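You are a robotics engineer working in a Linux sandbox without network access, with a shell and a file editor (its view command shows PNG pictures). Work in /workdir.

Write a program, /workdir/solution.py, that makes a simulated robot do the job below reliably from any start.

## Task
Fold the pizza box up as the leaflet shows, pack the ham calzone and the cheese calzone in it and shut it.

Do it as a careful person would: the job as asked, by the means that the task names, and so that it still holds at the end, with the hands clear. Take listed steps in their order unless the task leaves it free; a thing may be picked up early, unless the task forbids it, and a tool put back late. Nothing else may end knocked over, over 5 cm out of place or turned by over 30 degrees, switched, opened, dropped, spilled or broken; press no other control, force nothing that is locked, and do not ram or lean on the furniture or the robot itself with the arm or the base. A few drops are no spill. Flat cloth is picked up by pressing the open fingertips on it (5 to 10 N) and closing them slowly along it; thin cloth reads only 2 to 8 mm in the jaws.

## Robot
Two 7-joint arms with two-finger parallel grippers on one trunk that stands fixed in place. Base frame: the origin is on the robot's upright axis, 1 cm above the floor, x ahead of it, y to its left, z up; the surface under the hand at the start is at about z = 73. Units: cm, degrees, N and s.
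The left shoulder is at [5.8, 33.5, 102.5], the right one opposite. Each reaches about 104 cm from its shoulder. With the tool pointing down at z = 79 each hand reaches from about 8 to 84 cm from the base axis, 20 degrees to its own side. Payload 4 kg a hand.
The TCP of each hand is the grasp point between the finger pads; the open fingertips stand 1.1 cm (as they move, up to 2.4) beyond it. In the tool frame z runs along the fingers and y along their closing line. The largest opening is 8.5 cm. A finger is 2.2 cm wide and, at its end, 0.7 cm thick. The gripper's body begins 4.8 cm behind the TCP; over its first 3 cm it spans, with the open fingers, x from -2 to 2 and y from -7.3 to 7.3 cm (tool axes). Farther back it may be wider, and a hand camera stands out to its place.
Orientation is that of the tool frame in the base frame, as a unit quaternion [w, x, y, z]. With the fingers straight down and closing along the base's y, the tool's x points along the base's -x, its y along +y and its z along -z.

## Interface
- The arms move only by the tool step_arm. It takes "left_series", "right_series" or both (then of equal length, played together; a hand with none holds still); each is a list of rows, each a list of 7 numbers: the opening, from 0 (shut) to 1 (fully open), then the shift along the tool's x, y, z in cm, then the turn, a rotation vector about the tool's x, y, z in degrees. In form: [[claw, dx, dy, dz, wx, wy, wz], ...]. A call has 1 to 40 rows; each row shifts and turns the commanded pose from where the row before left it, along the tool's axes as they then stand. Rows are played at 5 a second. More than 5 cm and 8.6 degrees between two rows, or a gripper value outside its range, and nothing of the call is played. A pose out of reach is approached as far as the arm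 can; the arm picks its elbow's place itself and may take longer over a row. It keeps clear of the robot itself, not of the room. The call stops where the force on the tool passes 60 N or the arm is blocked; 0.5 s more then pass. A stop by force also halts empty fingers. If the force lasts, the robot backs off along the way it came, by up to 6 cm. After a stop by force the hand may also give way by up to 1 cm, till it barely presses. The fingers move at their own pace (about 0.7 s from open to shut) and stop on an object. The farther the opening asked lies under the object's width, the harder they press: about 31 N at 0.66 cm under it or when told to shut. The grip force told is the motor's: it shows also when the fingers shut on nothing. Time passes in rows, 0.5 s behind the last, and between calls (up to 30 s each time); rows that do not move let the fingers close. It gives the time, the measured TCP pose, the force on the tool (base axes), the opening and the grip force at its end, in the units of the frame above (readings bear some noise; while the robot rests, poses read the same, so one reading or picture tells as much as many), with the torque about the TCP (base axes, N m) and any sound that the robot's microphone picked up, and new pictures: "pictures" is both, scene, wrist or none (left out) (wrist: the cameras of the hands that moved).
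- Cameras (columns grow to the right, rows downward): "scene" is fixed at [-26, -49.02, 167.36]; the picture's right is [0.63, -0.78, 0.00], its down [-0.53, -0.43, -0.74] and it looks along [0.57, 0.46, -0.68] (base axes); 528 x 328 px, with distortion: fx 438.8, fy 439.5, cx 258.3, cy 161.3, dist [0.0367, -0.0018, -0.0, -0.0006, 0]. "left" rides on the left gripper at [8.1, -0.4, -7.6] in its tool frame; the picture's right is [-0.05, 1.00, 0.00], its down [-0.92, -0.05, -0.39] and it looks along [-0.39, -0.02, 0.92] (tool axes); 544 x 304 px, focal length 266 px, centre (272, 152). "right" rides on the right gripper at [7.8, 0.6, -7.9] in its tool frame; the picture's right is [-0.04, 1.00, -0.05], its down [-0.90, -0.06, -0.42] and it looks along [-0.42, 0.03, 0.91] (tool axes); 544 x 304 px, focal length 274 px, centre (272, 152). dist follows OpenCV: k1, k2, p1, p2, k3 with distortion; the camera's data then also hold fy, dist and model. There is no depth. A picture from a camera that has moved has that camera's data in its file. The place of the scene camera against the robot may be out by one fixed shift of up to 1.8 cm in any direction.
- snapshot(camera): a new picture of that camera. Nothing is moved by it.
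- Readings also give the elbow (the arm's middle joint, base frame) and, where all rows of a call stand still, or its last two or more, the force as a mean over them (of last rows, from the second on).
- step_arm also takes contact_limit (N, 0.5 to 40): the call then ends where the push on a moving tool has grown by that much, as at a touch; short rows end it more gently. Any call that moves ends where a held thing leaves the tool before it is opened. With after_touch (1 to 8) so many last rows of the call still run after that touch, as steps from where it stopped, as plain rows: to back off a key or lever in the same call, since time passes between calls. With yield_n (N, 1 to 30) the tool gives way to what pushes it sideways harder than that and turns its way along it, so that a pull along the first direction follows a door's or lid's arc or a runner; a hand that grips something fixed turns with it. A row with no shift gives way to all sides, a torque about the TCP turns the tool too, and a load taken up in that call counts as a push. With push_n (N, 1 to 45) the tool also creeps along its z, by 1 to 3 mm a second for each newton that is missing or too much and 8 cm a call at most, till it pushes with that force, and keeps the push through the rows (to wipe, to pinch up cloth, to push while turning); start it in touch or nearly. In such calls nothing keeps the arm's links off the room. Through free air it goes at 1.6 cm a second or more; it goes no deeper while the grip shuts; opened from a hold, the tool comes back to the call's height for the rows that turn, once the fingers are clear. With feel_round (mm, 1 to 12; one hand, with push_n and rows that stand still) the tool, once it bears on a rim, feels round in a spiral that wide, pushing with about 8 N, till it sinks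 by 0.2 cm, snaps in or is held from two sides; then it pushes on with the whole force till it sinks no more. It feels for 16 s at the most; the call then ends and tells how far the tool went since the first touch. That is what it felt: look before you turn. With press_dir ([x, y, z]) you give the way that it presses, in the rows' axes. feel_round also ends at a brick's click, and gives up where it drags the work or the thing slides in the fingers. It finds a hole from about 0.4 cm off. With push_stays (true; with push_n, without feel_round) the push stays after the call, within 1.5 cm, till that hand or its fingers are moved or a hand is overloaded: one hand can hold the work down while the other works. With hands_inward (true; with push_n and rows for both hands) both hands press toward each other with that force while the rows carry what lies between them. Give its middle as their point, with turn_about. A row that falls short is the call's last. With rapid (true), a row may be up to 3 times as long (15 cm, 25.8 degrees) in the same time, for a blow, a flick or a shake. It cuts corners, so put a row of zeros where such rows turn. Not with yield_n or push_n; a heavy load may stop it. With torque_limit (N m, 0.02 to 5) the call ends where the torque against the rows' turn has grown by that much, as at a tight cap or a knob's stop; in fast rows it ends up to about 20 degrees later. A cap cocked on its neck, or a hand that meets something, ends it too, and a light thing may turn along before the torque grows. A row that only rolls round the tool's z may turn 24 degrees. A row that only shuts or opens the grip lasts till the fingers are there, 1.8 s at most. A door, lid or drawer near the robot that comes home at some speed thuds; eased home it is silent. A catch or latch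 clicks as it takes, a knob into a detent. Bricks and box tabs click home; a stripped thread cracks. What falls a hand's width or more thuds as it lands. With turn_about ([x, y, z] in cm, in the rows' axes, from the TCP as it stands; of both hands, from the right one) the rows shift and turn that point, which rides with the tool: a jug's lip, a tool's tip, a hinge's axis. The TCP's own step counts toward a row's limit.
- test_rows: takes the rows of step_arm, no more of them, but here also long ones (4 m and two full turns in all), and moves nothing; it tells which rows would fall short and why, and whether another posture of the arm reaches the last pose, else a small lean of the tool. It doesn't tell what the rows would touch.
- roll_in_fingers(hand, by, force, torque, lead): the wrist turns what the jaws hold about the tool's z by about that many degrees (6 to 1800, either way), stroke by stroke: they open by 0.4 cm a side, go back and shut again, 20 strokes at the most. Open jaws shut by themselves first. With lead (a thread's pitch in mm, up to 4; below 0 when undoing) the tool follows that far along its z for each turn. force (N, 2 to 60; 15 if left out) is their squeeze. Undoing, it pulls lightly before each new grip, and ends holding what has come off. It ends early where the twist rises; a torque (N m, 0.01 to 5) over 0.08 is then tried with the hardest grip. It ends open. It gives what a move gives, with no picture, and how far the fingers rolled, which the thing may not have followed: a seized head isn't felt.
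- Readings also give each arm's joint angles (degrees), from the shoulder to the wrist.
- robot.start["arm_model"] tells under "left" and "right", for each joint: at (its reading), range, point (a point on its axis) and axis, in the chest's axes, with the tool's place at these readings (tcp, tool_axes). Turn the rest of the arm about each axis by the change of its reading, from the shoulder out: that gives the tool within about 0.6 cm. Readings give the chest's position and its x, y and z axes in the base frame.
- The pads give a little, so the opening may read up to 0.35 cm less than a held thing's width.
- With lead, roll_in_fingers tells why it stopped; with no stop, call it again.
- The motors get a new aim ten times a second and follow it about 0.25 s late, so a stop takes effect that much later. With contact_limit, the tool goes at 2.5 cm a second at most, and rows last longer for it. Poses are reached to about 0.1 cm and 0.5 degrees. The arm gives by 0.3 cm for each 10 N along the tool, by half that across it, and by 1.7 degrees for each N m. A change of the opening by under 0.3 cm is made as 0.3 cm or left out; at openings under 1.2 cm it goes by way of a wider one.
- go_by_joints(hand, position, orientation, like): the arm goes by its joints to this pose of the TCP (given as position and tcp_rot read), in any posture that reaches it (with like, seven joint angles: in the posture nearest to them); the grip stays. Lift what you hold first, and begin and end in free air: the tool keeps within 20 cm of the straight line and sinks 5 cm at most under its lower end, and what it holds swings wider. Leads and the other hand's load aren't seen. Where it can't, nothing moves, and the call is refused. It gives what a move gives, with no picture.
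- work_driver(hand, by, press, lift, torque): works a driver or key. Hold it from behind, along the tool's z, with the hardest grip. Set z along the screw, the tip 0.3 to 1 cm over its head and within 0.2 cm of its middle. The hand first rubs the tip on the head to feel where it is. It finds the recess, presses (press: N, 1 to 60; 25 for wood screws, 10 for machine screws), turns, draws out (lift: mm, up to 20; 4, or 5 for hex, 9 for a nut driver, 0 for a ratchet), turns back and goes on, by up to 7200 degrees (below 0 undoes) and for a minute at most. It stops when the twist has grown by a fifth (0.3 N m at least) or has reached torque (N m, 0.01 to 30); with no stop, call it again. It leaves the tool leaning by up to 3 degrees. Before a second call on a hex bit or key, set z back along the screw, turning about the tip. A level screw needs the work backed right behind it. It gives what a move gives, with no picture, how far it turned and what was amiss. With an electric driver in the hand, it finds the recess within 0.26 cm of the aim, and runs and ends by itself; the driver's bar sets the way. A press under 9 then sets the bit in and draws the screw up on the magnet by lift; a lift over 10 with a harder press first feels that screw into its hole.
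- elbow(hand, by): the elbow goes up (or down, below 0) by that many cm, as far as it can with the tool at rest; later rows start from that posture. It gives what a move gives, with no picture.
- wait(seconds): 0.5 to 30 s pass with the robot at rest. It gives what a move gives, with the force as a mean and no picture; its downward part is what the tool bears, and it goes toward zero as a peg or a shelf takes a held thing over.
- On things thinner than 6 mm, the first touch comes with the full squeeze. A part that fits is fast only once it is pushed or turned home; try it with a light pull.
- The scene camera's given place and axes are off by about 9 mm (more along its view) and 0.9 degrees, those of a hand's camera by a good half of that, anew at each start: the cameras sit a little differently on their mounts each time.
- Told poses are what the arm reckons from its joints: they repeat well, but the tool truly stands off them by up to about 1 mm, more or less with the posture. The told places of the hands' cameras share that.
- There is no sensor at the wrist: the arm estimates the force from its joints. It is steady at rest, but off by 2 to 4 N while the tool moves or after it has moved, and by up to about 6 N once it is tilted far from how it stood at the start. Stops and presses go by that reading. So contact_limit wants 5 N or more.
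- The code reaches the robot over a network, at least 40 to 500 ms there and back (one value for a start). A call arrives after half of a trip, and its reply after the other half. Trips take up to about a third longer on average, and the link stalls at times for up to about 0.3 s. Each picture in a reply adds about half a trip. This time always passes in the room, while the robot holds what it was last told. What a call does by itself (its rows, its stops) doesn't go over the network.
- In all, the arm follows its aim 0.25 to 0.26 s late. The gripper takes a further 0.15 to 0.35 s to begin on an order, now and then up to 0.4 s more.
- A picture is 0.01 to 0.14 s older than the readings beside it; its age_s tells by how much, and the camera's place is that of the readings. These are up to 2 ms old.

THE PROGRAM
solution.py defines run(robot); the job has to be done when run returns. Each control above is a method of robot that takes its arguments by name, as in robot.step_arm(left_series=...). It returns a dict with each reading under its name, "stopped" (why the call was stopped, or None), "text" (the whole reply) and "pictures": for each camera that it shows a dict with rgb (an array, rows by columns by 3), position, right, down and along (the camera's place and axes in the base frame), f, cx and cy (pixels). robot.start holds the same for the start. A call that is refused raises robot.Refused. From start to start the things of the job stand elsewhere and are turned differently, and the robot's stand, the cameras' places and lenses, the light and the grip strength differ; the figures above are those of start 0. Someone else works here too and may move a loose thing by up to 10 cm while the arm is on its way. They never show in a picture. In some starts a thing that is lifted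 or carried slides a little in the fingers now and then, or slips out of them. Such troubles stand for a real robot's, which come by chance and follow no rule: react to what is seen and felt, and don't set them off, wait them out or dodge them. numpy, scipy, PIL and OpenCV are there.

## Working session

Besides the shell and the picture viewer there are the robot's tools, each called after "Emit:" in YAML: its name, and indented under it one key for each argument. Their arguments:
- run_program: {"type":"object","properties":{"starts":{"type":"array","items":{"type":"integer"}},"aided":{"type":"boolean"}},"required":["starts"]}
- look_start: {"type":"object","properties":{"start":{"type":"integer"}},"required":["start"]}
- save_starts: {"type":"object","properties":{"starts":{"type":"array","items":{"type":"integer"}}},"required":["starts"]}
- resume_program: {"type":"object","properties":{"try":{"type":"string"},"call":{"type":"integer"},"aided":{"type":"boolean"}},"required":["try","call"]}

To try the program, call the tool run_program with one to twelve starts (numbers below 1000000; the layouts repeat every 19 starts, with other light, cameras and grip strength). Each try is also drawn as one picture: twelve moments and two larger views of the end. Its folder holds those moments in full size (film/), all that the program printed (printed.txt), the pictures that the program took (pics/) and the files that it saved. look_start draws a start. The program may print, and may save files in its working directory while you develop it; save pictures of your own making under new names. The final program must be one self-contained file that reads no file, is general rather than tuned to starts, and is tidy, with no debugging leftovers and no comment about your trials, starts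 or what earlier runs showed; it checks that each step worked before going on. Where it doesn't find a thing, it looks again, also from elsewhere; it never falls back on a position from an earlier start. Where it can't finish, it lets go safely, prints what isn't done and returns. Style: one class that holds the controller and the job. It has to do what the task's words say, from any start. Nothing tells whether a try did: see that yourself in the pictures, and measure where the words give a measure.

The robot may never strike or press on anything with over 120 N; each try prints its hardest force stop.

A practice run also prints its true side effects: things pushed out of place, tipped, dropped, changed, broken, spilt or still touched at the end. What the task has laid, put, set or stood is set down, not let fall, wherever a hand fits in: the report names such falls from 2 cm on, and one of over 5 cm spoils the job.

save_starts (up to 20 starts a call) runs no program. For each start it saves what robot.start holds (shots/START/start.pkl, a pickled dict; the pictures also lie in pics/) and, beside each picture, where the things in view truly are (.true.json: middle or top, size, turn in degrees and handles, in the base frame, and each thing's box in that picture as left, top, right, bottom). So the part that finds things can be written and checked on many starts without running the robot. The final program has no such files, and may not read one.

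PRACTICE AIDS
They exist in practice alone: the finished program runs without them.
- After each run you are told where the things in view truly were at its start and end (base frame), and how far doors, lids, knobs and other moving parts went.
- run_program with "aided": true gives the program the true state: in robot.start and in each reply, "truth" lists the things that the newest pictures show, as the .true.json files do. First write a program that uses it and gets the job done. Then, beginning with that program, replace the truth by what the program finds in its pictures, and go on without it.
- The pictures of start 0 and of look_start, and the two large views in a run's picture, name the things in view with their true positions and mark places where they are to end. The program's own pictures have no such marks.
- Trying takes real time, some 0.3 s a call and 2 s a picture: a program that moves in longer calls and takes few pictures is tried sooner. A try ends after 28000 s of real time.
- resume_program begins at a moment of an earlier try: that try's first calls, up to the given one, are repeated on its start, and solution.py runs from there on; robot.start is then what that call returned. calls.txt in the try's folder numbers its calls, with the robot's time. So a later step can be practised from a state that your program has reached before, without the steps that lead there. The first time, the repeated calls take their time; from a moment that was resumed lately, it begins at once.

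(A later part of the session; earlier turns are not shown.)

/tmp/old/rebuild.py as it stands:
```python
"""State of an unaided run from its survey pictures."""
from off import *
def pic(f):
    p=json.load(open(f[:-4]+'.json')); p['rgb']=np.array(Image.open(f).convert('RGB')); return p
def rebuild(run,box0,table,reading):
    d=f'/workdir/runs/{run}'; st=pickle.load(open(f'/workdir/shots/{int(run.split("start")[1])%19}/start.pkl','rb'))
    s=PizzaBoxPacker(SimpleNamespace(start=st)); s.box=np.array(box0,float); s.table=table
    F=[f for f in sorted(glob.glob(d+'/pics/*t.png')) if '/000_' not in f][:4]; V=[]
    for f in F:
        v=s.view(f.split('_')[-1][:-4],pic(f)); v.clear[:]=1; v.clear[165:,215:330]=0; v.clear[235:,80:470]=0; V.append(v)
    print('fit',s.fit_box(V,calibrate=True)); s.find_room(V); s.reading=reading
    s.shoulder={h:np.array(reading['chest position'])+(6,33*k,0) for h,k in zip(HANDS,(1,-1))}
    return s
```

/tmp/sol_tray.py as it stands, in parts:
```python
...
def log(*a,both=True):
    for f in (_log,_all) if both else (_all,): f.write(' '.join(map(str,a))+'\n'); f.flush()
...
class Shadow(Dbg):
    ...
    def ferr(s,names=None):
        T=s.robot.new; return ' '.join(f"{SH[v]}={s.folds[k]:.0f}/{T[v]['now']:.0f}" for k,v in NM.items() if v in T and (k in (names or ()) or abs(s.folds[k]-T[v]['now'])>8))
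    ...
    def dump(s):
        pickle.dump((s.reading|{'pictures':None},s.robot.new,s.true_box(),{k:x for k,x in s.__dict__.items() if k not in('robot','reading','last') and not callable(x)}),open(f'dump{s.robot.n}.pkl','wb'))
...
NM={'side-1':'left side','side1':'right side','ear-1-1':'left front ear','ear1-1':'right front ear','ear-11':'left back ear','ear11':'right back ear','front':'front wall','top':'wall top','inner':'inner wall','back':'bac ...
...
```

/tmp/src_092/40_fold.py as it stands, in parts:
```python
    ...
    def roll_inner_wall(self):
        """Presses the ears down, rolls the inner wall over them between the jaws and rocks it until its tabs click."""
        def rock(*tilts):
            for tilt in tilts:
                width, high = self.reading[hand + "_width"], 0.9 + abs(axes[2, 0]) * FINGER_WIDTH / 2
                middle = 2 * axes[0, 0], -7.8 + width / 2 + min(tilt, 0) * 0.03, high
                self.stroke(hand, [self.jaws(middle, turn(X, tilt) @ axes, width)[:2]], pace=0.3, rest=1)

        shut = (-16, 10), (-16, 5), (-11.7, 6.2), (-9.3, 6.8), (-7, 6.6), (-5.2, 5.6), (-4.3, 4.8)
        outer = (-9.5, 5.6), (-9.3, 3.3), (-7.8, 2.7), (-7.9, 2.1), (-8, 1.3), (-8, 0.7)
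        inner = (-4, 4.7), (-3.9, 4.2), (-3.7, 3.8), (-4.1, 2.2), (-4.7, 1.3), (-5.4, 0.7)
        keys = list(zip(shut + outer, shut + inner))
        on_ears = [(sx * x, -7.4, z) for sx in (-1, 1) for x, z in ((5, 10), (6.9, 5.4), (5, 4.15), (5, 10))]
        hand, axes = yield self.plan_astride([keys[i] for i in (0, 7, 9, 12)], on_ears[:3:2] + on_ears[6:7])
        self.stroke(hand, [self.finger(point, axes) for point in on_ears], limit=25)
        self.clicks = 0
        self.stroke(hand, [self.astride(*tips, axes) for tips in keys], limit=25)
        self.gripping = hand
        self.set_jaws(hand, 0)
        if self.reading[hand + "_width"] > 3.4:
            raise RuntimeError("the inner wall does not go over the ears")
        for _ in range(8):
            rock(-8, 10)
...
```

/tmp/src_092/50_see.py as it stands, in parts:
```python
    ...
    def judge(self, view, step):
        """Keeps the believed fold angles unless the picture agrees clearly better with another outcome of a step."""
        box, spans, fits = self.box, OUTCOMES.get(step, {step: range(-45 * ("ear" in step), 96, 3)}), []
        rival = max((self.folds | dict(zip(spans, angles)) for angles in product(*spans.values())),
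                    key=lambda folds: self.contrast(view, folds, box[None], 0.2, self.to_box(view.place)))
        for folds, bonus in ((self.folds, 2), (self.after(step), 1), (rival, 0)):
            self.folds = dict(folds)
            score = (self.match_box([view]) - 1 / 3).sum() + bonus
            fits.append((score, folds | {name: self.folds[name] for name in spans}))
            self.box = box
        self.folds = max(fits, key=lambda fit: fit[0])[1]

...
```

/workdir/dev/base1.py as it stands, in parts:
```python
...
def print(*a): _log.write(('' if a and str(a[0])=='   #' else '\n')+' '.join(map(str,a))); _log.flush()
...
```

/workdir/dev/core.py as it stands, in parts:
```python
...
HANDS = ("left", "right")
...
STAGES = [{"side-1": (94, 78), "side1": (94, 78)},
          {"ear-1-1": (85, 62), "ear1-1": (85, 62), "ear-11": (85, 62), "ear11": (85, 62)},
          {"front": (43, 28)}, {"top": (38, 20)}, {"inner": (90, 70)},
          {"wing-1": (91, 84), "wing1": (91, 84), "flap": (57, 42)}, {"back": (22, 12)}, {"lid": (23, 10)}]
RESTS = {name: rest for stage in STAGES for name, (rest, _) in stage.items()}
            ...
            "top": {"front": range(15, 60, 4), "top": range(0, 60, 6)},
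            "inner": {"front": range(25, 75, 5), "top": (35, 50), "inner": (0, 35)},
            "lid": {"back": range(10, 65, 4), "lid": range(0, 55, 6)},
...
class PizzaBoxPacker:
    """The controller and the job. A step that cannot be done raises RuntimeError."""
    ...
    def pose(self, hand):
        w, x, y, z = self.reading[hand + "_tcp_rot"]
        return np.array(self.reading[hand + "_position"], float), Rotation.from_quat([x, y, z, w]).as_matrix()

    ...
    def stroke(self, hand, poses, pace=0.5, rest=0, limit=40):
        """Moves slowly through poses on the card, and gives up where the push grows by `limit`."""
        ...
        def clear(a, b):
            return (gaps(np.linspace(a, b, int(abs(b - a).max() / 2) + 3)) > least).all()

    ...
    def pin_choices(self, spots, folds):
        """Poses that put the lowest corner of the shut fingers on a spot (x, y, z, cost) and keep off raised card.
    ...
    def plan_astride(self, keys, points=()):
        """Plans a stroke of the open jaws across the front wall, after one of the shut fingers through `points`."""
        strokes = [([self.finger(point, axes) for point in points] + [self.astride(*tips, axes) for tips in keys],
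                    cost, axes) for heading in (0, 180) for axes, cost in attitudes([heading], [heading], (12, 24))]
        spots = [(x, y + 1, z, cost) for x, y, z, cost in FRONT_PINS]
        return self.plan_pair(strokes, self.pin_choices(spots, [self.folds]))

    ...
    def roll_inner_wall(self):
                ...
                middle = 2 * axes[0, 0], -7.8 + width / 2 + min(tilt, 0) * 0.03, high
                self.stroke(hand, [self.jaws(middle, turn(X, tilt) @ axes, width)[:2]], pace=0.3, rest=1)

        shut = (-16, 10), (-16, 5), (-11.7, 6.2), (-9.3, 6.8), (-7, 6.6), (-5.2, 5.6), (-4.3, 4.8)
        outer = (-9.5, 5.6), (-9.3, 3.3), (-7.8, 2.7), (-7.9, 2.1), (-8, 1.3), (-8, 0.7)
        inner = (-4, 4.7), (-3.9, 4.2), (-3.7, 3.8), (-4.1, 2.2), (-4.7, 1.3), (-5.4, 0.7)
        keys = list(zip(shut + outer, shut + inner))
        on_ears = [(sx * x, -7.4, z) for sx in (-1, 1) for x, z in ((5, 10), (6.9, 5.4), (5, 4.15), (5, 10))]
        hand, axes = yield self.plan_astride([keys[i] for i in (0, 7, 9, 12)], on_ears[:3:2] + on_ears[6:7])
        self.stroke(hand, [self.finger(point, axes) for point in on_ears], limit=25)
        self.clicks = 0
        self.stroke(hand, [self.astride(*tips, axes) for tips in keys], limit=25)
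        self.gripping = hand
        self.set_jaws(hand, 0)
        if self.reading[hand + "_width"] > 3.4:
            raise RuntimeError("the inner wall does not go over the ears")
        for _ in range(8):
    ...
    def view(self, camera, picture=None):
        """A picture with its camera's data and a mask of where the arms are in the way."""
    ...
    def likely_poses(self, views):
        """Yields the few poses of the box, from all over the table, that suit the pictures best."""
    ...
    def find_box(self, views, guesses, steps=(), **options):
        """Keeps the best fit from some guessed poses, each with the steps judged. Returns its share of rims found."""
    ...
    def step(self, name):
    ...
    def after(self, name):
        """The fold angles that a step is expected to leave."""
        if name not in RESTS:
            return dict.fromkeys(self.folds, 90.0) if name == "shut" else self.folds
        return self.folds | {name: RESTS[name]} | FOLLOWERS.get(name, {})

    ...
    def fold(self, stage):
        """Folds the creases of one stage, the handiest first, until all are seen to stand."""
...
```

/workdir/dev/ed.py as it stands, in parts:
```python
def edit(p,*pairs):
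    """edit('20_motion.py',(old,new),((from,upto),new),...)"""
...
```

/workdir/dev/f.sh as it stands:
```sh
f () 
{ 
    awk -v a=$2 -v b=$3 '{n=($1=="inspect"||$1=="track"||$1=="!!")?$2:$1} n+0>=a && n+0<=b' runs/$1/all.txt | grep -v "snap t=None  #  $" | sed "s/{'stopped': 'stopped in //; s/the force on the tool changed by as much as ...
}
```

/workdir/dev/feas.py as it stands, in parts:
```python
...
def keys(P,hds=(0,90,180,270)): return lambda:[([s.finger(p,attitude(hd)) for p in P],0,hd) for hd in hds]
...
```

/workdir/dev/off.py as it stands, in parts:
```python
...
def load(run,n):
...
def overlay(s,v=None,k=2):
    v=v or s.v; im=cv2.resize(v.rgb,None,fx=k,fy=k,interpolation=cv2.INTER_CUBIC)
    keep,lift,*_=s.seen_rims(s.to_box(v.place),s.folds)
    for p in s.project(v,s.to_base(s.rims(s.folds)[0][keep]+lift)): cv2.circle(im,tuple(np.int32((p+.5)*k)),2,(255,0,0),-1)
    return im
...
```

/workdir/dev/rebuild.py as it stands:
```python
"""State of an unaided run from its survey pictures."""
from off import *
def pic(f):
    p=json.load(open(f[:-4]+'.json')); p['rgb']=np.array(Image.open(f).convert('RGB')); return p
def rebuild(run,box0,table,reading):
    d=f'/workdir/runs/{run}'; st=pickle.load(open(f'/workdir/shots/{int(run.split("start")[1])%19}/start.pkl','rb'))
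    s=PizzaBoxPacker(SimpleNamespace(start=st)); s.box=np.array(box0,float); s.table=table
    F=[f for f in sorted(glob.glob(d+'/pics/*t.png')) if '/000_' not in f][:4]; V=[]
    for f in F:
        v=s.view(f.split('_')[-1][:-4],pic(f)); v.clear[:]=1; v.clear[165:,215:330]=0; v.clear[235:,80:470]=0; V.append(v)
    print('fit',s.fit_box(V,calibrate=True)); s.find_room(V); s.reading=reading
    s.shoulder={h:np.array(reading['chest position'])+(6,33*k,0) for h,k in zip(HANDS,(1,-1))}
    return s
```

```bash
cd /workdir && cp dev/core.py dev/core092.py && cd dev && python3 - <<'E'
from ed import edit
edit('40_fold.py',('''        """Plans a stroke of the open jaws across the front wall, after one of the shut fingers through `points`."""
''','''        """Plans a stroke of the open jaws across the front wall, after one of the shut fingers through `points`.

        The holding hand leaves the sides room to lean in, or their ears would stand too high.
        """
'''),("self.pin_choices(spots, [self.folds]))","self.pin_choices(spots, [self.folds, self.folds | {\"side-1\": 99, \"side1\": 99}]))"),
("on_ears[:3:2] + on_ears[6:7])","on_ears)"))
edit('00_head.py',('"inner": {"front": range(25, 75, 5), "top": (35, 50), "inner": (0, 35)}','"inner": {"front": range(5, 75, 5), "top": (30, 50), "inner": (0, 30, 58)}'))
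E
cd ..; python3 dev/mk.py; awk 'length>120' src/*.py; cat > dev/x2.py <<'E'
from off import *
import re,os,core,core092
from multiprocessing import Pool
def one(d):
    out=[]
    A=open(d+'/all.txt').read().split('\n')
    for i,l in enumerate(A):
        m=re.match(r'(\d+) (crease_top|roll_inner_wall)',l)
        if not m or not os.path.exists(f'{d}/view{m[1]}.pkl') or not os.path.exists(f'{d}/state{m[1]}.pkl'): continue
        reading,T,B,D=pickle.load(open(f'{d}/view{m[1]}.pkl','rb')); D=pickle.load(open(f'{d}/state{m[1]}.pkl','rb')); c=[]
        for mod in core092,core:
            s=mod.PizzaBoxPacker.__new__(mod.PizzaBoxPacker); s.shunned=[]; s.loose=[]; s.__dict__.update(D); s.shunned=[]; s.reading=reading
            c.append(next(getattr(s,m[2])()).cost)
        j=next((k for k in range(i,len(A)) if 'click' in A[k]),i)
        out.append(f"{m[2][:4]} {c[0]:.1f}>{c[1]:.1f} S{T.get('left side',{}).get('now',0):.0f}/{T.get('right side',{}).get('now',0):.0f}"+(f" rocks{sum(' g' in x for x in A[i:j])}" if 'roll' in m[2] else ''))
    n=int(d.split('start')[1]); return n%19,n,' | '.join(out)
D=[d for d in sorted(glob.glob('/workdir/runs/08[6-9]_*')+glob.glob('/workdir/runs/094_*')) if os.path.exists(d+'/all.txt')]
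for r in sorted(Pool(4).map(one,D)):
    if r[2]: print(*r)
E
dev/py x2.py
```

```text
0 95 crea 1.1>1.1 S84/88 | roll 2.0>2.0 S0/87 rocks7
0 114 crea 1.9>1.9 S74/81 | roll 2.8>2.8 S74/81 rocks9
0 114 crea 2.0>2.0 S82/80 | roll 2.7>2.7 S82/80 rocks9
0 152 crea 1.9>1.9 S84/80 | roll 3.2>3.2 S0/80 rocks9
1 96 crea 3.0>3.0 S83/78 | roll 3.9>3.9 S89/78 rocks6
1 115 crea 2.8>2.8 S84/79 | roll 2.4>2.6 S89/79 rocks8
1 153 crea 2.5>2.5 S88/78 | roll 2.2>2.3 S90/78 rocks6
2 116 crea 3.1>3.1 S81/78 | roll 4.9>6.0 S81/78 rocks11
3 98 crea 2.8>2.8 S78/82 | roll 1.5>1.9 S78/90 rocks7
3 117 crea 3.1>3.1 S78/80 | roll 1.7>1.7 S79/89 rocks5
4 118 crea 2.8>2.8 S77/70 | roll 4.0>inf S76/70 rocks7
4 156 crea 1.7>1.8 S86/79 | roll 1.4>1.4 S89/80 rocks9
5 100 crea 0.9>0.9 S86/81 | roll 1.2>1.2 S85/81 rocks8
5 138 crea 1.1>1.1 S85/0 | roll 1.1>1.2 S84/79 rocks11
6 139 crea 1.1>1.1 S84/83 | roll 1.2>1.2 S84/82 rocks7
6 158 crea 1.2>1.2 S76/78 | roll 1.9>1.9 S0/78 rocks13
7 102 crea 1.0>1.0 S81/88 | roll 2.9>2.9 S81/87 rocks6
7 121 crea 2.3>2.3 S82/86 | roll 2.7>3.4 S82/0 rocks7
7 140 crea 1.6>1.6 S86/83 | roll 3.5>3.6 S86/83 rocks9
7 159 crea 0.9>0.9 S85/83 | roll 1.7>2.2 S84/83 rocks9
7 178 crea 0.9>0.9 S79/89 | roll 2.2>2.9 S0/88 rocks7
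8 103 crea 1.2>1.2 S74/80 | roll 1.4>1.4 S74/81 rocks7
8 122 crea 1.1>1.1 S78/78 | roll 1.2>1.2 S78/80 rocks7
8 160 crea 1.2>1.2 S0/0 | roll 1.3>1.3 S86/80 rocks7
10 105 crea 1.3>1.3 S87/83 | roll 1.5>1.5 S86/83 rocks7
10 124 crea 1.2>1.2 S88/77 | roll 2.1>2.1 S88/77 rocks7
10 124 crea 1.2>1.2 S89/80 | roll 2.1>2.1 S88/80 rocks7
10 143 crea 1.2>1.2 S87/82 | roll 1.8>1.8 S86/82 rocks7
10 162 crea 1.2>1.2 S88/82 | roll 1.2>1.2 S87/82 rocks7
11 106 crea 3.3>3.3 S83/78 | roll 4.9>5.5 S82/78 rocks8
11 144 crea 3.2>3.2 S83/81 | roll 3.9>4.0 S90/81 rocks10
12 107 crea 1.4>1.4 S84/86 | roll 2.2>2.6 S84/85 rocks7
12 145 crea 1.4>1.4 S84/86 | roll 2.0>2.0 S84/85 rocks7
13 108 crea 1.0>1.0 S84/85 | roll 1.1>1.1 S83/84 rocks5
13 146 crea 1.4>1.4 S84/86 | roll 1.5>1.7 S84/85 rocks7
14 128 crea 3.7>3.7 S80/86 | roll 2.8>3.0 S80/89 rocks9
14 166 crea 3.5>3.5 S84/80 | roll 3.6>3.9 S89/80 rocks6
14 280 crea 3.4>3.4 S84/80 | roll 3.6>3.8 S90/80 rocks13
14 299 crea 3.5>3.5 S87/79 | roll 11.3>11.3 S86/88 rocks8
15 110 crea 3.1>3.1 S79/86 | roll 4.0>4.0 S80/84 rocks9
15 129 crea 3.0>3.0 S82/86 | roll 2.9>3.0 S82/86 rocks8
16 149 crea 1.1>1.1 S79/0 | roll 1.3>1.3 S79/0 rocks5
16 168 crea 1.0>1.0 S0/0 | roll 1.5>1.5 S74/85 rocks7
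17 93 crea 2.2>2.2 S84/80 | roll 6.7>6.7 S84/80 rocks6
17 112 crea 2.2>2.2 S83/79 | roll 6.5>6.6 S82/80 rocks7
17 131 crea 2.3>2.3 S85/82 | roll 6.8>6.8 S84/82 rocks6
18 151 crea 1.5>1.5 S83/79 | roll 1.8>1.8 S83/87 rocks7
```

```bash
cd /workdir && cat > dev/x1.py <<'E'
from rebuild import *
d='/workdir/runs/092_start223'
calls=[int(l.split()[0]) for l in open(d+'/calls.txt') if 'snapshot' in l]
P=sorted(glob.glob(d+'/pics/*t.png'),key=lambda p:int(p.split('/')[-1].split('_')[0]))[2:]
st=pickle.load(open('/workdir/shots/14/start.pkl','rb'))
s=rebuild('092_start223',(52.1,37,-87),74.75,st); s.reading=st
for c,f in zip(calls,P):
    p=pic(f)
    if 225<c<295 and p['position'][2]>100:
        v=s.view(f.split('_')[-1][:-4],p); v.rgb=p['rgb']; v.clear[:]=1; v.clear[185:,265:340]=0; v.clear[255:,130:470]=0
        s.folds=dict.fromkeys(RESTS,0.)
        for n in list(RESTS)[:8]: s.folds=s.after(n)
        t=time.time(); sh=s.find_box([v],s.likely_poses([v]),['inner'])
        print(c,round(sh,2),s.box,{n:round(s.folds[n]) for n in ('front','top','inner')},round(time.time()-t))
E
dev/py x1.py
```

```text
fit 0.9707903780068728
230 0.92 [ 48.8  36.6 -97.6] {'front': 52, 'top': 30, 'inner': 57} 13
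233 0.35 [ 59.1  16.7 -23.9] {'front': 34, 'top': 30, 'inner': 0} 20
244 0.61 [ 49.6  33.7 -77.5] {'front': 47, 'top': 34, 'inner': 60} 19
282 0.37 [ 58.6  36.2 -74.2] {'front': 31, 'top': 37, 'inner': 0} 19
284 0.9 [ 47.8  33.7 -78.4] {'front': 32, 'top': 38, 'inner': 0} 4
```

```bash
cd /workdir && python3 - <<'E'
s=open('dev/x1.py').read()
s=s.replace("225<c<295","c in (230,282,284)").replace("s.likely_poses([v])","[np.array((48.8,36.6,-97.6) if c<240 else (47.8,33.7,-78.4))]")
s=s.replace("for c,f in zip","ims=[]\nfor c,f in zip")+"        ims.append(overlay(s,v,1))\nsheet(ims,3)\n"
open('dev/x3.py','w').write(s)
E
dev/py x3.py
```

```text
fit 0.9707903780068728
230 0.92 [ 48.8  36.6 -97.6] {'front': 52, 'top': 30, 'inner': 57} 3
282 0.78 [ 47.8  33.7 -78.2] {'front': 90, 'top': 90, 'inner': 90} 3
284 0.91 [ 47.8  33.7 -78.3] {'front': 32, 'top': 38, 'inner': 0} 3
```

View /workdir/v/a.png

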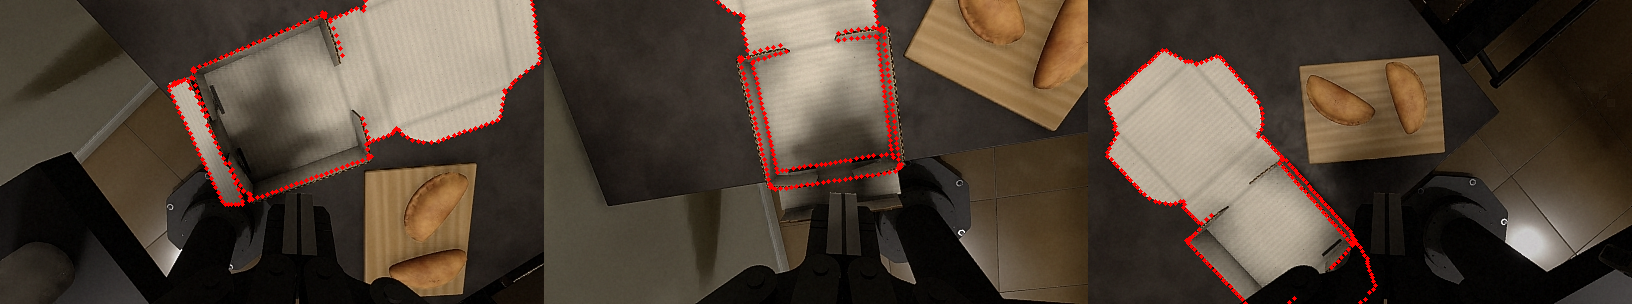

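```bash
cd /workdir/dev && python3 - <<'E'
from ed import edit
edit('50_see.py',('''        """Keeps the believed fold angles unless the picture agrees clearly better with another outcome of a step."""
''','''        """Keeps the believed fold angles unless the picture agrees clearly better with another outcome of a step.

        The inner wall can only be locked if its tabs were heard to click.
        """
'''),("        for folds, bonus in ((self.folds, 2), (self.after(step), 1), (rival, 0)):",
"        hoped = self.after(step) if step != \"inner\" or self.clicks else self.folds\n        for folds, bonus in ((self.folds, 2), (hoped, 1), (rival, 0)):"))
edit('40_fold.py',("        shut = (-16, 10), (-16, 5), (-11.7, 6.2), (-9.3, 6.8), (-7, 6.6), (-5.2, 5.6), (-4.3, 4.8)",
"        droop = self.folds[\"inner\"] / 55\n        shut = (-16, 10), (-16, 5), (-11.7, 6.2 - droop), (-9.3, 6.8 - droop), (-7, 6.6 - droop), (-5.2, 5.6), (-4.3, 4.8)"))
E
cd ..; python3 dev/mk.py; awk 'length>120' src/*.py; cat > dev/x3.py <<'E'
from rebuild import *
st=pickle.load(open('/workdir/shots/14/start.pkl','rb'))
s=rebuild('092_start223',(52.1,37,-87),74.75,st)
d='/workdir/runs/092_start223/pics/'
s.box=np.array((48.8,36.6,-97.6))
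for n in list(RESTS)[:8]: s.folds=s.after(n)
s.folds|={'front':52,'top':30,'inner':57}
pickle.dump({k:v for k,v in s.__dict__.items() if k not in('robot','reading','aim')}|{'n':230,'T':{}},open('/tmp/s230.pkl','wb'))
print(s.obstacles.keys())
E
dev/py x3.py; cat > /tmp/e3.py <<'E'

def main(robot):
    s=Shadow(robot); s.robot.loud=0; s.patience=1
    s.aim={h:s.pose(h) for h in HANDS}; s.opening=dict.fromkeys(HANDS,0.)
    s.fold(STAGES[4]); log('DONE',s.robot.n,s.reading['t'],s.ferr(NM))
E
python3 dev/mk.py /tmp/e3.py /tmp/s230.pkl
```

```text
        shut = (-16, 10), (-16, 5), (-11.7, 6.2 - droop), (-9.3, 6.8 - droop), (-7, 6.6 - droop), (-5.2, 5.6), (-4.3, 4.8)
fit 0.9707903780068728
dict_keys(['wall', 'stove', 'pots', 'food 0 on the board', 'leaflet'])
```

Emit:
resume_program:
  try: "092_start223"
  call: 230
  aided: true

```text
start 223: the program ran to its end; ended at 969 s after 98 calls; force stops 0; side effects: pizza box is still touched; pizza box inner is still touched; pizza box left front ear is still touched; picture: runs/100_start223/film.png
truly, at the start (base frame, cm): pizza box middle [52.1, 37.0, 74.9], turned -87.0 degrees; ham calzone middle [56.0, 7.6, 77.0], turned 169.0 degrees; pizza box inside top [52.3, 37.0, 75.0], turned -87.0 degrees; cheese calzone middle [59.8, 17.0, 77.0], turned 32.0 degrees; pizza box left front ear middle [41.6, 46.4, 74.9], turned to -0.0 degrees (shut 90.0, open 0.0); pizza box left side middle [51.7, 46.8, 74.9], turned to 0.0 degrees (shut 90.0, open 0.0); pizza box front wall middle [42.3, 36.6, 74.9], turned to -0.0 degrees (shut 90.0, open 0.0); pizza box wall top middle [39.8, 36.5, 74.9], turned to -0.0 degrees (shut 90.0, open 0.0); pizza box inner wall middle [37.3, 36.4, 74.9],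 turned to -0.0 degrees (shut 90.0, open 0.0); baking board middle [56.7, 12.9, 75.3], turned 156.0 degrees; pizza box left back ear middle [61.4, 47.2, 74.9], turned to 0.0 degrees (shut 90.0, open 0.0); pizza box right front ear middle [42.5, 26.8, 74.9], turned to -0.0 degrees (shut 90.0, open 0.0); pizza box back wall middle [61.9, 37.5, 74.9], turned to -0.0 degrees (shut 90.0, open 0.0); pizza box right side middle [52.5, 27.2, 74.9], turned to 0.0 degrees (shut 90.0, open 0.0); pizza box right back ear middle [62.3, 27.7, 74.9], turned to 0.0 degrees (shut 90.0, open 0.0); pizza box left lid wing middle [71.1, 46.7, 74.9], turned to 0.0 degrees (shut 90.0, open 0.0)
truly, at the end (base frame, cm): pizza box middle [46.1, 35.1, 74.9], turned 23.0 degrees; ham calzone middle [56.0, 7.6, 77.0], turned 169.0 degrees; pizza box inside top [46.1, 35.2, 75.0], turned 23.0 degrees; cheese calzone middle [59.8, 17.0, 77.0], turned 32.0 degrees; pizza box left front ear middle [44.4, 26.3, 77.1], turned to 88.8 degrees (shut 90.0, open 0.0); pizza box inner wall middle [50.0, 25.9, 76.2], turned to 124.1 degrees (shut 90.0, open 0.0); pizza box front wall middle [49.9, 26.1, 75.5], turned to 16.2 degrees (shut 90.0, open 0.0); pizza box back wall middle [42.3, 44.1, 74.9], turned to 0.0 degrees (shut 90.0, open 0.0); pizza box left back ear middle [38.4, 39.9, 77.1], turned to 87.6 degrees (shut 90.0, open 0.0); pizza box wall top middle [50.8, 24.1, 76.4], turned to 53.7 degrees (shut 90.0, open 0.0); pizza box right back ear middle [48.2, 44.1, 77.2], turned to 85.8 degrees (shut 90.0, open 0.0); pizza box right front ear middle [53.8, 30.2, 77.3], turned to 87.2 degrees (shut 90.0, open 0.0); pizza box left side middle [39.0, 32.1, 77.0], turned to 87.8 degrees (shut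 90.0, open 0.0); pizza box right side middle [53.4, 38.2, 77.0], turned to 84.3 degrees (shut 90.0, open 0.0); pizza box lid middle [38.7, 52.7, 74.9], turned to -0.0 degrees (shut 90.0, open 0.0); pizza box right lid wing middle [46.7, 56.4, 74.9], turned to 0.4 degrees (shut 90.0, open 0.0)
truly, parts that move: pizza box left front ear turns from 90 (shut) to 0 (open) degrees: -0 at the start, -0 to 93.3 on the way, 88.8 at the end; pizza box left side turns from 90 (shut) to 0 (open) degrees: 0 at the start, 0 to 90 on the way, 87.8 at the end; pizza box front wall turns from 90 (shut) to 0 (open) degrees: -0 at the start, -0 to 90.6 on the way, 16.2 at the end; pizza box wall top turns from 90 (shut) to 0 (open) degrees: -0 at the start, -0 to 59.1 on the way, 53.7 at the end; pizza box inner wall turns from 90 (shut) to 0 (open) degrees: -0 at the start, -0 to 125.8 on the way, 124.1 at the end; pizza box left back ear turns from 90 (shut) to 0 (open) degrees: 0 at the start, 0 to 87.8 on the way, 87.6 at the end; pizza box right front ear turns from 90 (shut) to 0 (open) degrees: -0 at the start, -0 to 95 on the way, 87.2 at the end; pizza box back wall turns from 90 (shut) to 0 (open) degrees: -0 at the start, -0.2 to 0.6 on the way, 0 at the end
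```

```bash
cd /workdir && cp /tmp/sol_092.py solution.py; . dev/f.sh; R=$(ls runs | tail -1); cat runs/$R/log.txt | cut -c1-150; f $R 245 285 130
```

```text
234 slide_box [45.1 33.8 -7.6] l c1.0 lean 0 
  track 236 0.80 moved[-0.6  0.   1.2] err[-0.  -0.7  1.1]
  inspect 245 0.92 err[-0.2  0.1  0.2] 
!! 245 the work is out of reach < perform perform take_places
  inspect 247 0.92 err[-0.1  0.   0.1] IW=57/54
249 slide_box [46.  35.3 22.4] l c0.4 lean 0 
  inspect 260 0.90 err[-0.1  0.1 -0.3] 
260 roll_inner_wall  r c5.1 lean 24 26
!! 289 the tabs do not click home < perform perform roll_inner_wall
  inspect 298 0.84 err[-0.1  0.  -0.2] FW=39/22 IW=62/73
298 roll_inner_wall  r c4.8 lean 24 26
!! 327 the tabs do not click home < perform perform roll_inner_wall
 inspect 245 0.92 err[-0.2 0.1 0.2] 
!! 245 the work is out of reach < perform perform take_places
246 go_b l[-2.3 -0. 23.6] F[-1 -2 -1] # 
 inspect 247 0.92 err[-0.1 0. 0.1] IW=57/54
248 go_b l[12.8 -19.6 29.5] F[-1 -1 -1] # 
249 slide_box [46. 35.3 22.4] l c0.4 lean 0 
250 go_b l[7.8 -0. 8.2] F[1 -1 0] # 
 track 251 0.97 moved[0. -0.1 -0.3] err[-0.1 -0.1 -0.2]
252 step l[7.8 0.1 8.2] F[1 -1 0] w2.48 g0 # 
253 step l[7.8 0. 1.2] F[0 -1 0] w2.48 g0 # 
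254 step l[7.8 0. 1.2] F[0 -1 0] w0.28 g24 # RS=90 RFE=87 piz[45.3 34.6 74.9 -8. 0.] 
255 step l[7.5 4.9 1.2] F[0 -1 0] w0.28 g24 # piz[46.1 35.5 74.9 22. 0.] 
256 step l[7.8 0. 1.2] F[-1 -1 0] w2.48 g0 # RS=89 
257 step l[7.8 0. 12.1] F[0 -3 0] w2.48 g0 # 
258 step l[7.8 0. 12.] F[0 -3 0] # 
259 go_b l[-1.1 -2. 23.6] F[0 1 -1] # 
 inspect 260 0.90 err[-0.1 0.1 -0.3] 
260 roll_inner_wall r c5.1 lean 24 26
261 go_b l[-0.5 3.5 8.8] F[-1 -2 0] # 
 track 262 0.97 moved[0. -0.2 0.3] err[-0.2 -0.1 0.]
263 step l[-0.3 3.7 1.6] F[-1 -2 1] # 
264 step l[-0.4 3.7 0.6] F[-1 -2 38] # 
265 go_b r[-4. -7.2 10.4] F[0 0 0] # 
 track 267 0.92 moved[0. -0.2 0.1] err[-0.2 -0.2 0.]
268 step r[2. -7.4 10.5] F[-1 -1 -1] # LS=88 LFE=85 RFE=84 FW=44 
269 step r[6. -7.4 10.7] F[1 -2 -3] # RS=87 LFE=82 RFE=82 FW=38 piz[46. 35.3 74.9 21. 0.] 
270 step r[-1.8 -13.2 5.8] F[-1 0 -1] # 
271 step r[-1.8 -6. 3.3] F[-2 0 2] w3.92 g0 # LS=85 RS=85 LFE=86 RFE=86 FW=11 WT=55 IW=100 
272 step r[-1.7 -6.7 1.5] F[2 0 1] w2.56 g0 # FW=8 WT=59 IW=118 
273 step r[-1.8 -6.9 1.3] F[1 -5 1] w0.32 g23 # LFE=93 RFE=88 FW=16 IW=120 
274 step r[-1.8 -7.6 1.5] F[1 3 -4] w0.56 g26 # LFE=87 RFE=86 FW=7 WT=55 IW=123 
275 step r[-1.8 -7.1 1.4] F[1 8 -6] w0.76 g28 # LFE=89 FW=16 
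276 step r[-1.8 -7.5 1.6] F[-2 1 -2] w0.56 g27 # LS=83 
277 step r[-1.7 -7.2 1.5] F[0 7 -3] w0.76 g29 # RFE=87 
278 step r[-1.8 -7.5 1.7] F[-2 2 -1] w0.56 g27 # WT=53 IW=121 
279 step r[-1.8 -7.2 1.7] F[0 8 -2] w0.71 g28 # WT=54 IW=123 
280 step r[-1.8 -7.5 1.7] F[-3 -1 1] w0.56 g27 # WT=52 IW=121 
281 step r[-1.7 -7.2 1.7] F[3 7 -2] w0.71 g28 # WT=54 
282 step r[-1.8 -7.6 1.8] F[-2 1 -1] w0.56 g26 # FW=14 WT=52 
283 step r[-1.7 -7.2 1.7] F[0 6 -2] w0.71 g28 pin[-0. -0.2 -0.] # FW=17 WT=54 
284 step r[-1.7 -7.6 1.8] F[-3 1 -1] w0.56 g26 # FW=14 WT=52 
285 step r[-1.7 -7.3 1.7] F[1 6 -2] w0.71 g28 # LS=85 FW=17 WT=54 
```

```bash
cd /workdir/dev && python3 - <<'E'
from ed import edit
edit('40_fold.py',("        droop = self.folds[\"inner\"] / 55\n        shut = (-16, 10), (-16, 5), (-11.7, 6.2 - droop), (-9.3, 6.8 - droop), (-7, 6.6 - droop), (-5.2, 5.6), (-4.3, 4.8)",
"""        droops = self.folds["inner"] > 25
        heights = (10, 2.5, 3, 4.2, 5, 4.9, 4.7) if droops else (10, 5, 6.2, 6.8, 6.6, 5.6, 4.8)
        shut = tuple(zip((-16, -16, -11.7, -9.3, -7, -5.2, -4.3), heights))"""))
E
cd ..; sed -i "s/s.patience=1/s.patience=0/; /s.aim=/d" /tmp/e3.py; python3 dev/mk.py /tmp/e3.py runs/100_start223/state260.pkl
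```

```text
(no output)
```

Emit:
resume_program:
  try: "100_start223"
  call: 260
  aided: true

```text
start 223: the program ran to its end; ended at 840 s after 14 calls; force stops 0; side effects: pizza box is still touched; pizza box inner is still touched; picture: runs/101_start223/film.png
truly, at the start (base frame, cm): pizza box middle [52.1, 37.0, 74.9], turned -87.0 degrees; ham calzone middle [56.0, 7.6, 77.0], turned 169.0 degrees; pizza box inside top [52.3, 37.0, 75.0], turned -87.0 degrees; cheese calzone middle [59.8, 17.0, 77.0], turned 32.0 degrees; pizza box left front ear middle [41.6, 46.4, 74.9], turned to -0.0 degrees (shut 90.0, open 0.0); pizza box left side middle [51.7, 46.8, 74.9], turned to 0.0 degrees (shut 90.0, open 0.0); pizza box front wall middle [42.3, 36.6, 74.9], turned to -0.0 degrees (shut 90.0, open 0.0); pizza box wall top middle [39.8, 36.5, 74.9], turned to -0.0 degrees (shut 90.0, open 0.0); pizza box inner wall middle [37.3, 36.4, 74.9], turned to -0.0 degrees (shut 90.0, open 0.0); baking board middle [56.7, 12.9, 75.3], turned 156.0 degrees; pizza box left back ear middle [61.4, 47.2, 74.9], turned to 0.0 degrees (shut 90.0, open 0.0); pizza box right front ear middle [42.5, 26.8, 74.9], turned to -0.0 degrees (shut 90.0, open 0.0); pizza box back wall middle [61.9, 37.5, 74.9], turned to -0.0 degrees (shut 90.0, open 0.0); pizza box right side middle [52.5, 27.2, 74.9], turned to 0.0 degrees (shut 90.0, open 0.0); pizza box right back ear middle [62.3, 27.7, 74.9], turned to 0.0 degrees (shut 90.0, open 0.0); pizza box left lid wing middle [71.1, 46.7, 74.9], turned to 0.0 degrees (shut 90.0, open 0.0)
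truly, at the end (base frame, cm): pizza box middle [46.0, 35.3, 74.9], turned 21.0 degrees; ham calzone middle [56.0, 7.6, 77.0], turned 169.0 degrees; pizza box inside top [46.0, 35.5, 75.0], turned 21.0 degrees; cheese calzone middle [59.8, 17.0, 77.0], turned 32.0 degrees; pizza box inner wall middle [49.0, 27.4, 79.0], turned to 72.7 degrees (shut 90.0, open 0.0); pizza box left front ear middle [44.0, 26.7, 77.0], turned to 90.8 degrees (shut 90.0, open 0.0); pizza box wall top middle [49.8, 25.4, 78.3], turned to 52.5 degrees (shut 90.0, open 0.0); pizza box left back ear middle [38.5, 40.4, 77.0], turned to 87.7 degrees (shut 90.0, open 0.0); pizza box back wall middle [42.5, 44.5, 74.9], turned to 0.0 degrees (shut 90.0, open 0.0); pizza box front wall middle [49.3, 26.7, 76.4], turned to 45.5 degrees (shut 90.0, open 0.0); pizza box right back ear middle [48.2, 44.2, 77.0], turned to 85.8 degrees (shut 90.0, open 0.0); pizza box left side middle [38.9, 32.6, 77.0], turned to 89.9 degrees (shut 90.0, open 0.0); pizza box right side middle [53.2, 38.0, 77.0], turned to 89.7 degrees (shut 90.0, open 0.0); pizza box lid middle [39.2, 53.2, 74.9], turned to -0.0 degrees (shut 90.0, open 0.0); pizza box right lid wing middle [47.3, 56.6, 74.9], turned to 0.4 degrees (shut 90.0, open 0.0); baking board middle [56.7, 12.9, 75.3], turned 156.0 degrees
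truly, parts that move: pizza box left front ear turns from 90 (shut) to 0 (open) degrees: -0 at the start, -0 to 90.8 on the way, 90.8 at the end; pizza box left side turns from 90 (shut) to 0 (open) degrees: 0 at the start, 0 to 90 on the way, 89.9 at the end; pizza box front wall turns from 90 (shut) to 0 (open) degrees: -0 at the start, -0 to 50.2 on the way, 45.5 at the end; pizza box wall top turns from 90 (shut) to 0 (open) degrees: -0 at the start, -0 to 52.6 on the way, 52.5 at the end; pizza box inner wall turns from 90 (shut) to 0 (open) degrees: -0 at the start, -0 to 75.7 on the way, 72.7 at the end; pizza box left back ear turns from 90 (shut) to 0 (open) degrees: 0 at the start, 0 to 87.7 on the way, 87.7 at the end; pizza box right front ear turns from 90 (shut) to 0 (open) degrees: -0 at the start, -0 to 91.9 on the way, 91.9 at the end; pizza box back wall turns from 90 (shut) to 0 (open) degrees: -0 at the start, -0.2 to 0.3 on the way, 0 at the end
```

```bash
cd /workdir && cp /tmp/sol_092.py solution.py; . dev/f.sh; R=$(ls runs | tail -1); cat runs/$R/log.txt | cut -c1-150; f $R 269 300 110
```

```text
261 roll_inner_wall  r c5.1 lean 24 26
273 step t=839.5 r[-1.5 -6.8  4.7] F[-3 -4  2] w3.56 g2  # LS=90 RS=90 LFE=91 RFE=92 FW=45 WT=53 IW=73 {'stopped': 'stopped in row 7 (right hand): the
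!! 273 something is in the right hand's way < perform perform roll_inner_wall stroke
269 step r[1.9 -7.4 10.6] F[-1 0 0] # RFE=84 FW=44 
270 step r[6.1 -7.4 10.7] F[1 -2 -4] # LS=87 RS=87 LFE=82 RFE=82 FW=38 piz[46. 35.3 74.9 21. 0.] 
271 step r[-1.7 -15.5 3.1] F[-1 -2 -2] # 
272 step r[-1.6 -6.8 4.8] F[0 -4 3] w5.68 g2 # FW=33 WT=48 IW=76 
273 step r[-1.5 -6.8 4.7] F[-3 -4 2] w3.56 g2 # LS=90 RS=90 LFE=91 RFE=92 FW=45 WT=53 IW=73 row 7 (right hand)
!! 273 something is in the right hand's way < perform perform roll_inner_wall stroke
```

```bash
cd /workdir/dev && python3 - <<'E'
from ed import edit
edit('40_fold.py',("""        droops = self.folds["inner"] > 25
        heights = (10, 2.5, 3, 4.2, 5, 4.9, 4.7) if droops else (10, 5, 6.2, 6.8, 6.6, 5.6, 4.8)
        shut = tuple(zip((-16, -16, -11.7, -9.3, -7, -5.2, -4.3), heights))""",
"""        shut = (-16, 10), (-16, 5), (-11.7, 6.2), (-9.3, 6.8), (-7, 6.6), (-5.2, 5.6), (-4.3, 4.8)
        if self.folds["inner"] > 25:  # An inner wall that is bent already would duck under that stroke.
            shut = (-16, 10), (-15, 1.5), (-8.5, 2.5), (-8.4, 4.7), (-7, 4.9), (-5.2, 4.8), (-4.3, 4.6)"""))
E
cd ..; python3 dev/mk.py /tmp/e3.py runs/100_start223/state260.pkl
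```

```text
(no output)
```

Emit:
resume_program:
  try: "100_start223"
  call: 260
  aided: true

```text
start 223: the program ran to its end; ended at 841 s after 14 calls; force stops 0; side effects: pizza box is still touched; pizza box inner is still touched; picture: runs/102_start223/film.png
truly, at the start (base frame, cm): pizza box middle [52.1, 37.0, 74.9], turned -87.0 degrees; ham calzone middle [56.0, 7.6, 77.0], turned 169.0 degrees; pizza box inside top [52.3, 37.0, 75.0], turned -87.0 degrees; cheese calzone middle [59.8, 17.0, 77.0], turned 32.0 degrees; pizza box left front ear middle [41.6, 46.4, 74.9], turned to -0.0 degrees (shut 90.0, open 0.0); pizza box left side middle [51.7, 46.8, 74.9], turned to 0.0 degrees (shut 90.0, open 0.0); pizza box front wall middle [42.3, 36.6, 74.9], turned to -0.0 degrees (shut 90.0, open 0.0); pizza box wall top middle [39.8, 36.5, 74.9], turned to -0.0 degrees (shut 90.0, open 0.0); pizza box inner wall middle [37.3, 36.4, 74.9], turned to -0.0 degrees (shut 90.0, open 0.0); baking board middle [56.7, 12.9, 75.3], turned 156.0 degrees; pizza box left back ear middle [61.4, 47.2, 74.9], turned to 0.0 degrees (shut 90.0, open 0.0); pizza box right front ear middle [42.5, 26.8, 74.9], turned to -0.0 degrees (shut 90.0, open 0.0); pizza box back wall middle [61.9, 37.5, 74.9], turned to -0.0 degrees (shut 90.0, open 0.0); pizza box right side middle [52.5, 27.2, 74.9], turned to 0.0 degrees (shut 90.0, open 0.0); pizza box right back ear middle [62.3, 27.7, 74.9], turned to 0.0 degrees (shut 90.0, open 0.0); pizza box left lid wing middle [71.1, 46.7, 74.9], turned to 0.0 degrees (shut 90.0, open 0.0)
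truly, at the end (base frame, cm): pizza box middle [46.0, 35.3, 74.9], turned 21.0 degrees; ham calzone middle [56.0, 7.6, 77.0], turned 169.0 degrees; pizza box inside top [46.0, 35.5, 75.0], turned 21.0 degrees; cheese calzone middle [59.8, 17.0, 77.0], turned 32.0 degrees; pizza box inner wall middle [49.0, 27.8, 79.1], turned to 73.0 degrees (shut 90.0, open 0.0); pizza box wall top middle [49.8, 25.7, 78.6], turned to 49.7 degrees (shut 90.0, open 0.0); pizza box left front ear middle [44.1, 26.6, 77.1], turned to 86.9 degrees (shut 90.0, open 0.0); pizza box back wall middle [42.5, 44.5, 74.9], turned to 0.0 degrees (shut 90.0, open 0.0); pizza box left back ear middle [38.5, 40.3, 77.0], turned to 87.7 degrees (shut 90.0, open 0.0); pizza box right back ear middle [48.2, 44.2, 77.0], turned to 85.8 degrees (shut 90.0, open 0.0); pizza box front wall middle [49.3, 26.9, 76.6], turned to 51.4 degrees (shut 90.0, open 0.0); pizza box left side middle [38.9, 32.5, 77.0], turned to 89.3 degrees (shut 90.0, open 0.0); pizza box right side middle [53.2, 38.1, 77.0], turned to 89.2 degrees (shut 90.0, open 0.0); pizza box lid middle [39.1, 53.2, 74.9], turned to -0.0 degrees (shut 90.0, open 0.0); pizza box left lid wing middle [30.8, 50.2, 74.9], turned to 0.0 degrees (shut 90.0, open 0.0); pizza box right lid wing middle [47.3, 56.6, 74.9], turned to 0.4 degrees (shut 90.0, open 0.0)
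truly, parts that move: pizza box left front ear turns from 90 (shut) to 0 (open) degrees: -0 at the start, -0 to 87.3 on the way, 86.9 at the end; pizza box left side turns from 90 (shut) to 0 (open) degrees: 0 at the start, 0 to 89.7 on the way, 89.3 at the end; pizza box front wall turns from 90 (shut) to 0 (open) degrees: -0 at the start, -0 to 51.6 on the way, 51.4 at the end; pizza box wall top turns from 90 (shut) to 0 (open) degrees: -0 at the start, -0 to 49.7 on the way, 49.7 at the end; pizza box inner wall turns from 90 (shut) to 0 (open) degrees: -0 at the start, -0 to 73 on the way, 73 at the end; pizza box left back ear turns from 90 (shut) to 0 (open) degrees: 0 at the start, 0 to 87.7 on the way, 87.7 at the end; pizza box right front ear turns from 90 (shut) to 0 (open) degrees: -0 at the start, -0 to 88.6 on the way, 88.4 at the end; pizza box back wall turns from 90 (shut) to 0 (open) degrees: -0 at the start, -0 to -0 on the way, 0 at the end
```

```bash
cd /workdir && cp /tmp/sol_092.py solution.py; . dev/f.sh; R=$(ls runs | tail -1); cat runs/$R/log.txt | cut -c1-150; f $R 270 300 110
```

```text
261 roll_inner_wall  r c5.1 lean 24 26
273 step t=840.4 r[-1.5 -6.4  5.1] F[ 1 -2  2] w3.79 g1  # LS=89 RS=89 LFE=87 RFE=89 FW=52 WT=50 IW=73 {'stopped': 'stopped in row 11 (right hand): th
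!! 273 something is in the right hand's way < perform perform roll_inner_wall stroke
270 step r[6. -7.3 10.7] F[0 -1 -2] # LS=88 RS=87 LFE=83 RFE=82 FW=38 piz[46. 35.3 74.9 21. 0.] 
271 step r[-1.8 -15.1 3.1] F[-1 -1 -2] # 
272 step r[-1.8 -6.4 5.7] F[1 -2 -2] w4.63 g0 # LS=86 RS=85 FW=43 WT=36 IW=58 
273 step r[-1.5 -6.4 5.1] F[1 -2 2] w3.79 g1 # LS=89 RS=89 LFE=87 RFE=89 FW=52 WT=50 IW=73 row 11 (right hand)
!! 273 something is in the right hand's way < perform perform roll_inner_wall stroke
```

```bash
cd /workdir/dev && python3 - <<'E'
from ed import edit
edit('40_fold.py',("""        if self.folds["inner"] > 25:  # An inner wall that is bent already would duck under that stroke.
            shut = (-16, 10), (-15, 1.5), (-8.5, 2.5), (-8.4, 4.7), (-7, 4.9), (-5.2, 4.8), (-4.3, 4.6)
""",""),("""        keys = list(zip(shut + outer, shut + inner))
""","""        keys = list(zip(shut + outer, shut + inner))
        if self.folds["inner"] > 25:  # An inner wall that is bent already would duck under the shut fingers.
            keys[:9] = zip(((-13, 10), (-13, 3.5), (-7.8, 4), (-7.8, 4)), ((-6, 10), (-6, 3.5), (-2.5, 5.8), (-4, 5.7)))
"""),("[keys[i] for i in (0, 7, 9, 12)]","[keys[i] for i in (0, -6, -4, -1)]"))
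E
cd ..; awk 'length>120' src/*.py; python3 dev/mk.py /tmp/e3.py runs/100_start223/state260.pkl
```

```text
(no output)
```

Emit:
resume_program:
  try: "100_start223"
  call: 260
  aided: true

```text
start 223: the program ran to its end; ended at 867 s after 31 calls; force stops 0; side effects: pizza box is still touched; pizza box inner is still touched; pizza box roll is still touched; picture: runs/103_start223/film.png
truly, at the start (base frame, cm): pizza box middle [52.1, 37.0, 74.9], turned -87.0 degrees; ham calzone middle [56.0, 7.6, 77.0], turned 169.0 degrees; pizza box inside top [52.3, 37.0, 75.0], turned -87.0 degrees; cheese calzone middle [59.8, 17.0, 77.0], turned 32.0 degrees; pizza box left front ear middle [41.6, 46.4, 74.9], turned to -0.0 degrees (shut 90.0, open 0.0); pizza box left side middle [51.7, 46.8, 74.9], turned to 0.0 degrees (shut 90.0, open 0.0); pizza box front wall middle [42.3, 36.6, 74.9], turned to -0.0 degrees (shut 90.0, open 0.0); pizza box wall top middle [39.8, 36.5, 74.9], turned to -0.0 degrees (shut 90.0, open 0.0); pizza box inner wall middle [37.3, 36.4, 74.9], turned to -0.0 degrees (shut 90.0, open 0.0); baking board middle [56.7, 12.9, 75.3], turned 156.0 degrees; pizza box left back ear middle [61.4, 47.2, 74.9], turned to 0.0 degrees (shut 90.0, open 0.0); pizza box right front ear middle [42.5, 26.8, 74.9], turned to -0.0 degrees (shut 90.0, open 0.0); pizza box back wall middle [61.9, 37.5, 74.9], turned to -0.0 degrees (shut 90.0, open 0.0); pizza box right side middle [52.5, 27.2, 74.9], turned to 0.0 degrees (shut 90.0, open 0.0); pizza box right back ear middle [62.3, 27.7, 74.9], turned to 0.0 degrees (shut 90.0, open 0.0); pizza box left lid wing middle [71.1, 46.7, 74.9], turned to 0.0 degrees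 (shut 90.0, open 0.0)
truly, at the end (base frame, cm): pizza box middle [46.1, 35.3, 74.9], turned 21.0 degrees; ham calzone middle [56.0, 7.6, 77.0], turned 169.0 degrees; pizza box inside top [46.0, 35.5, 75.0], turned 21.0 degrees; cheese calzone middle [59.8, 17.0, 77.0], turned 32.0 degrees; pizza box inner wall middle [48.2, 29.8, 78.0], turned to 65.3 degrees (shut 90.0, open 0.0); pizza box wall top middle [48.9, 28.1, 79.3], turned to 72.5 degrees (shut 90.0, open 0.0); pizza box left front ear middle [44.1, 26.6, 77.1], turned to 89.1 degrees (shut 90.0, open 0.0); pizza box front wall middle [48.9, 28.0, 77.0], turned to 84.6 degrees (shut 90.0, open 0.0); pizza box back wall middle [42.5, 44.4, 74.9], turned to 0.0 degrees (shut 90.0, open 0.0); pizza box left back ear middle [38.5, 40.3, 77.0], turned to 87.7 degrees (shut 90.0, open 0.0); pizza box right back ear middle [48.2, 44.2, 77.0], turned to 85.8 degrees (shut 90.0, open 0.0); pizza box left side middle [38.9, 32.5, 77.0], turned to 89.2 degrees (shut 90.0, open 0.0); pizza box right side middle [53.2, 38.1, 77.0], turned to 89.2 degrees (shut 90.0, open 0.0); pizza box lid middle [39.1, 53.1, 74.9], turned to -0.0 degrees (shut 90.0, open 0.0); pizza box right lid wing middle [47.2, 56.6, 74.9], turned to 0.4 degrees (shut 90.0, open 0.0); baking board middle [56.7, 12.9, 75.3], turned 156.0 degrees
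truly, parts that move: pizza box left front ear turns from 90 (shut) to 0 (open) degrees: -0 at the start, -0 to 93.2 on the way, 89.1 at the end; pizza box left side turns from 90 (shut) to 0 (open) degrees: 0 at the start, 0 to 89.7 on the way, 89.2 at the end; pizza box front wall turns from 90 (shut) to 0 (open) degrees: -0 at the start, -0 to 90.8 on the way, 84.6 at the end; pizza box wall top turns from 90 (shut) to 0 (open) degrees: -0 at the start, -0 to 76.9 on the way, 72.5 at the end; pizza box inner wall turns from 90 (shut) to 0 (open) degrees: -0 at the start, -0 to 87.6 on the way, 65.3 at the end; pizza box left back ear turns from 90 (shut) to 0 (open) degrees: 0 at the start, 0 to 87.7 on the way, 87.7 at the end; pizza box right front ear turns from 90 (shut) to 0 (open) degrees: -0 at the start, -0 to 93.2 on the way, 89.1 at the end; pizza box back wall turns from 90 (shut) to 0 (open) degrees: -0 at the start, -0 to -0 on the way, 0 at the end
```

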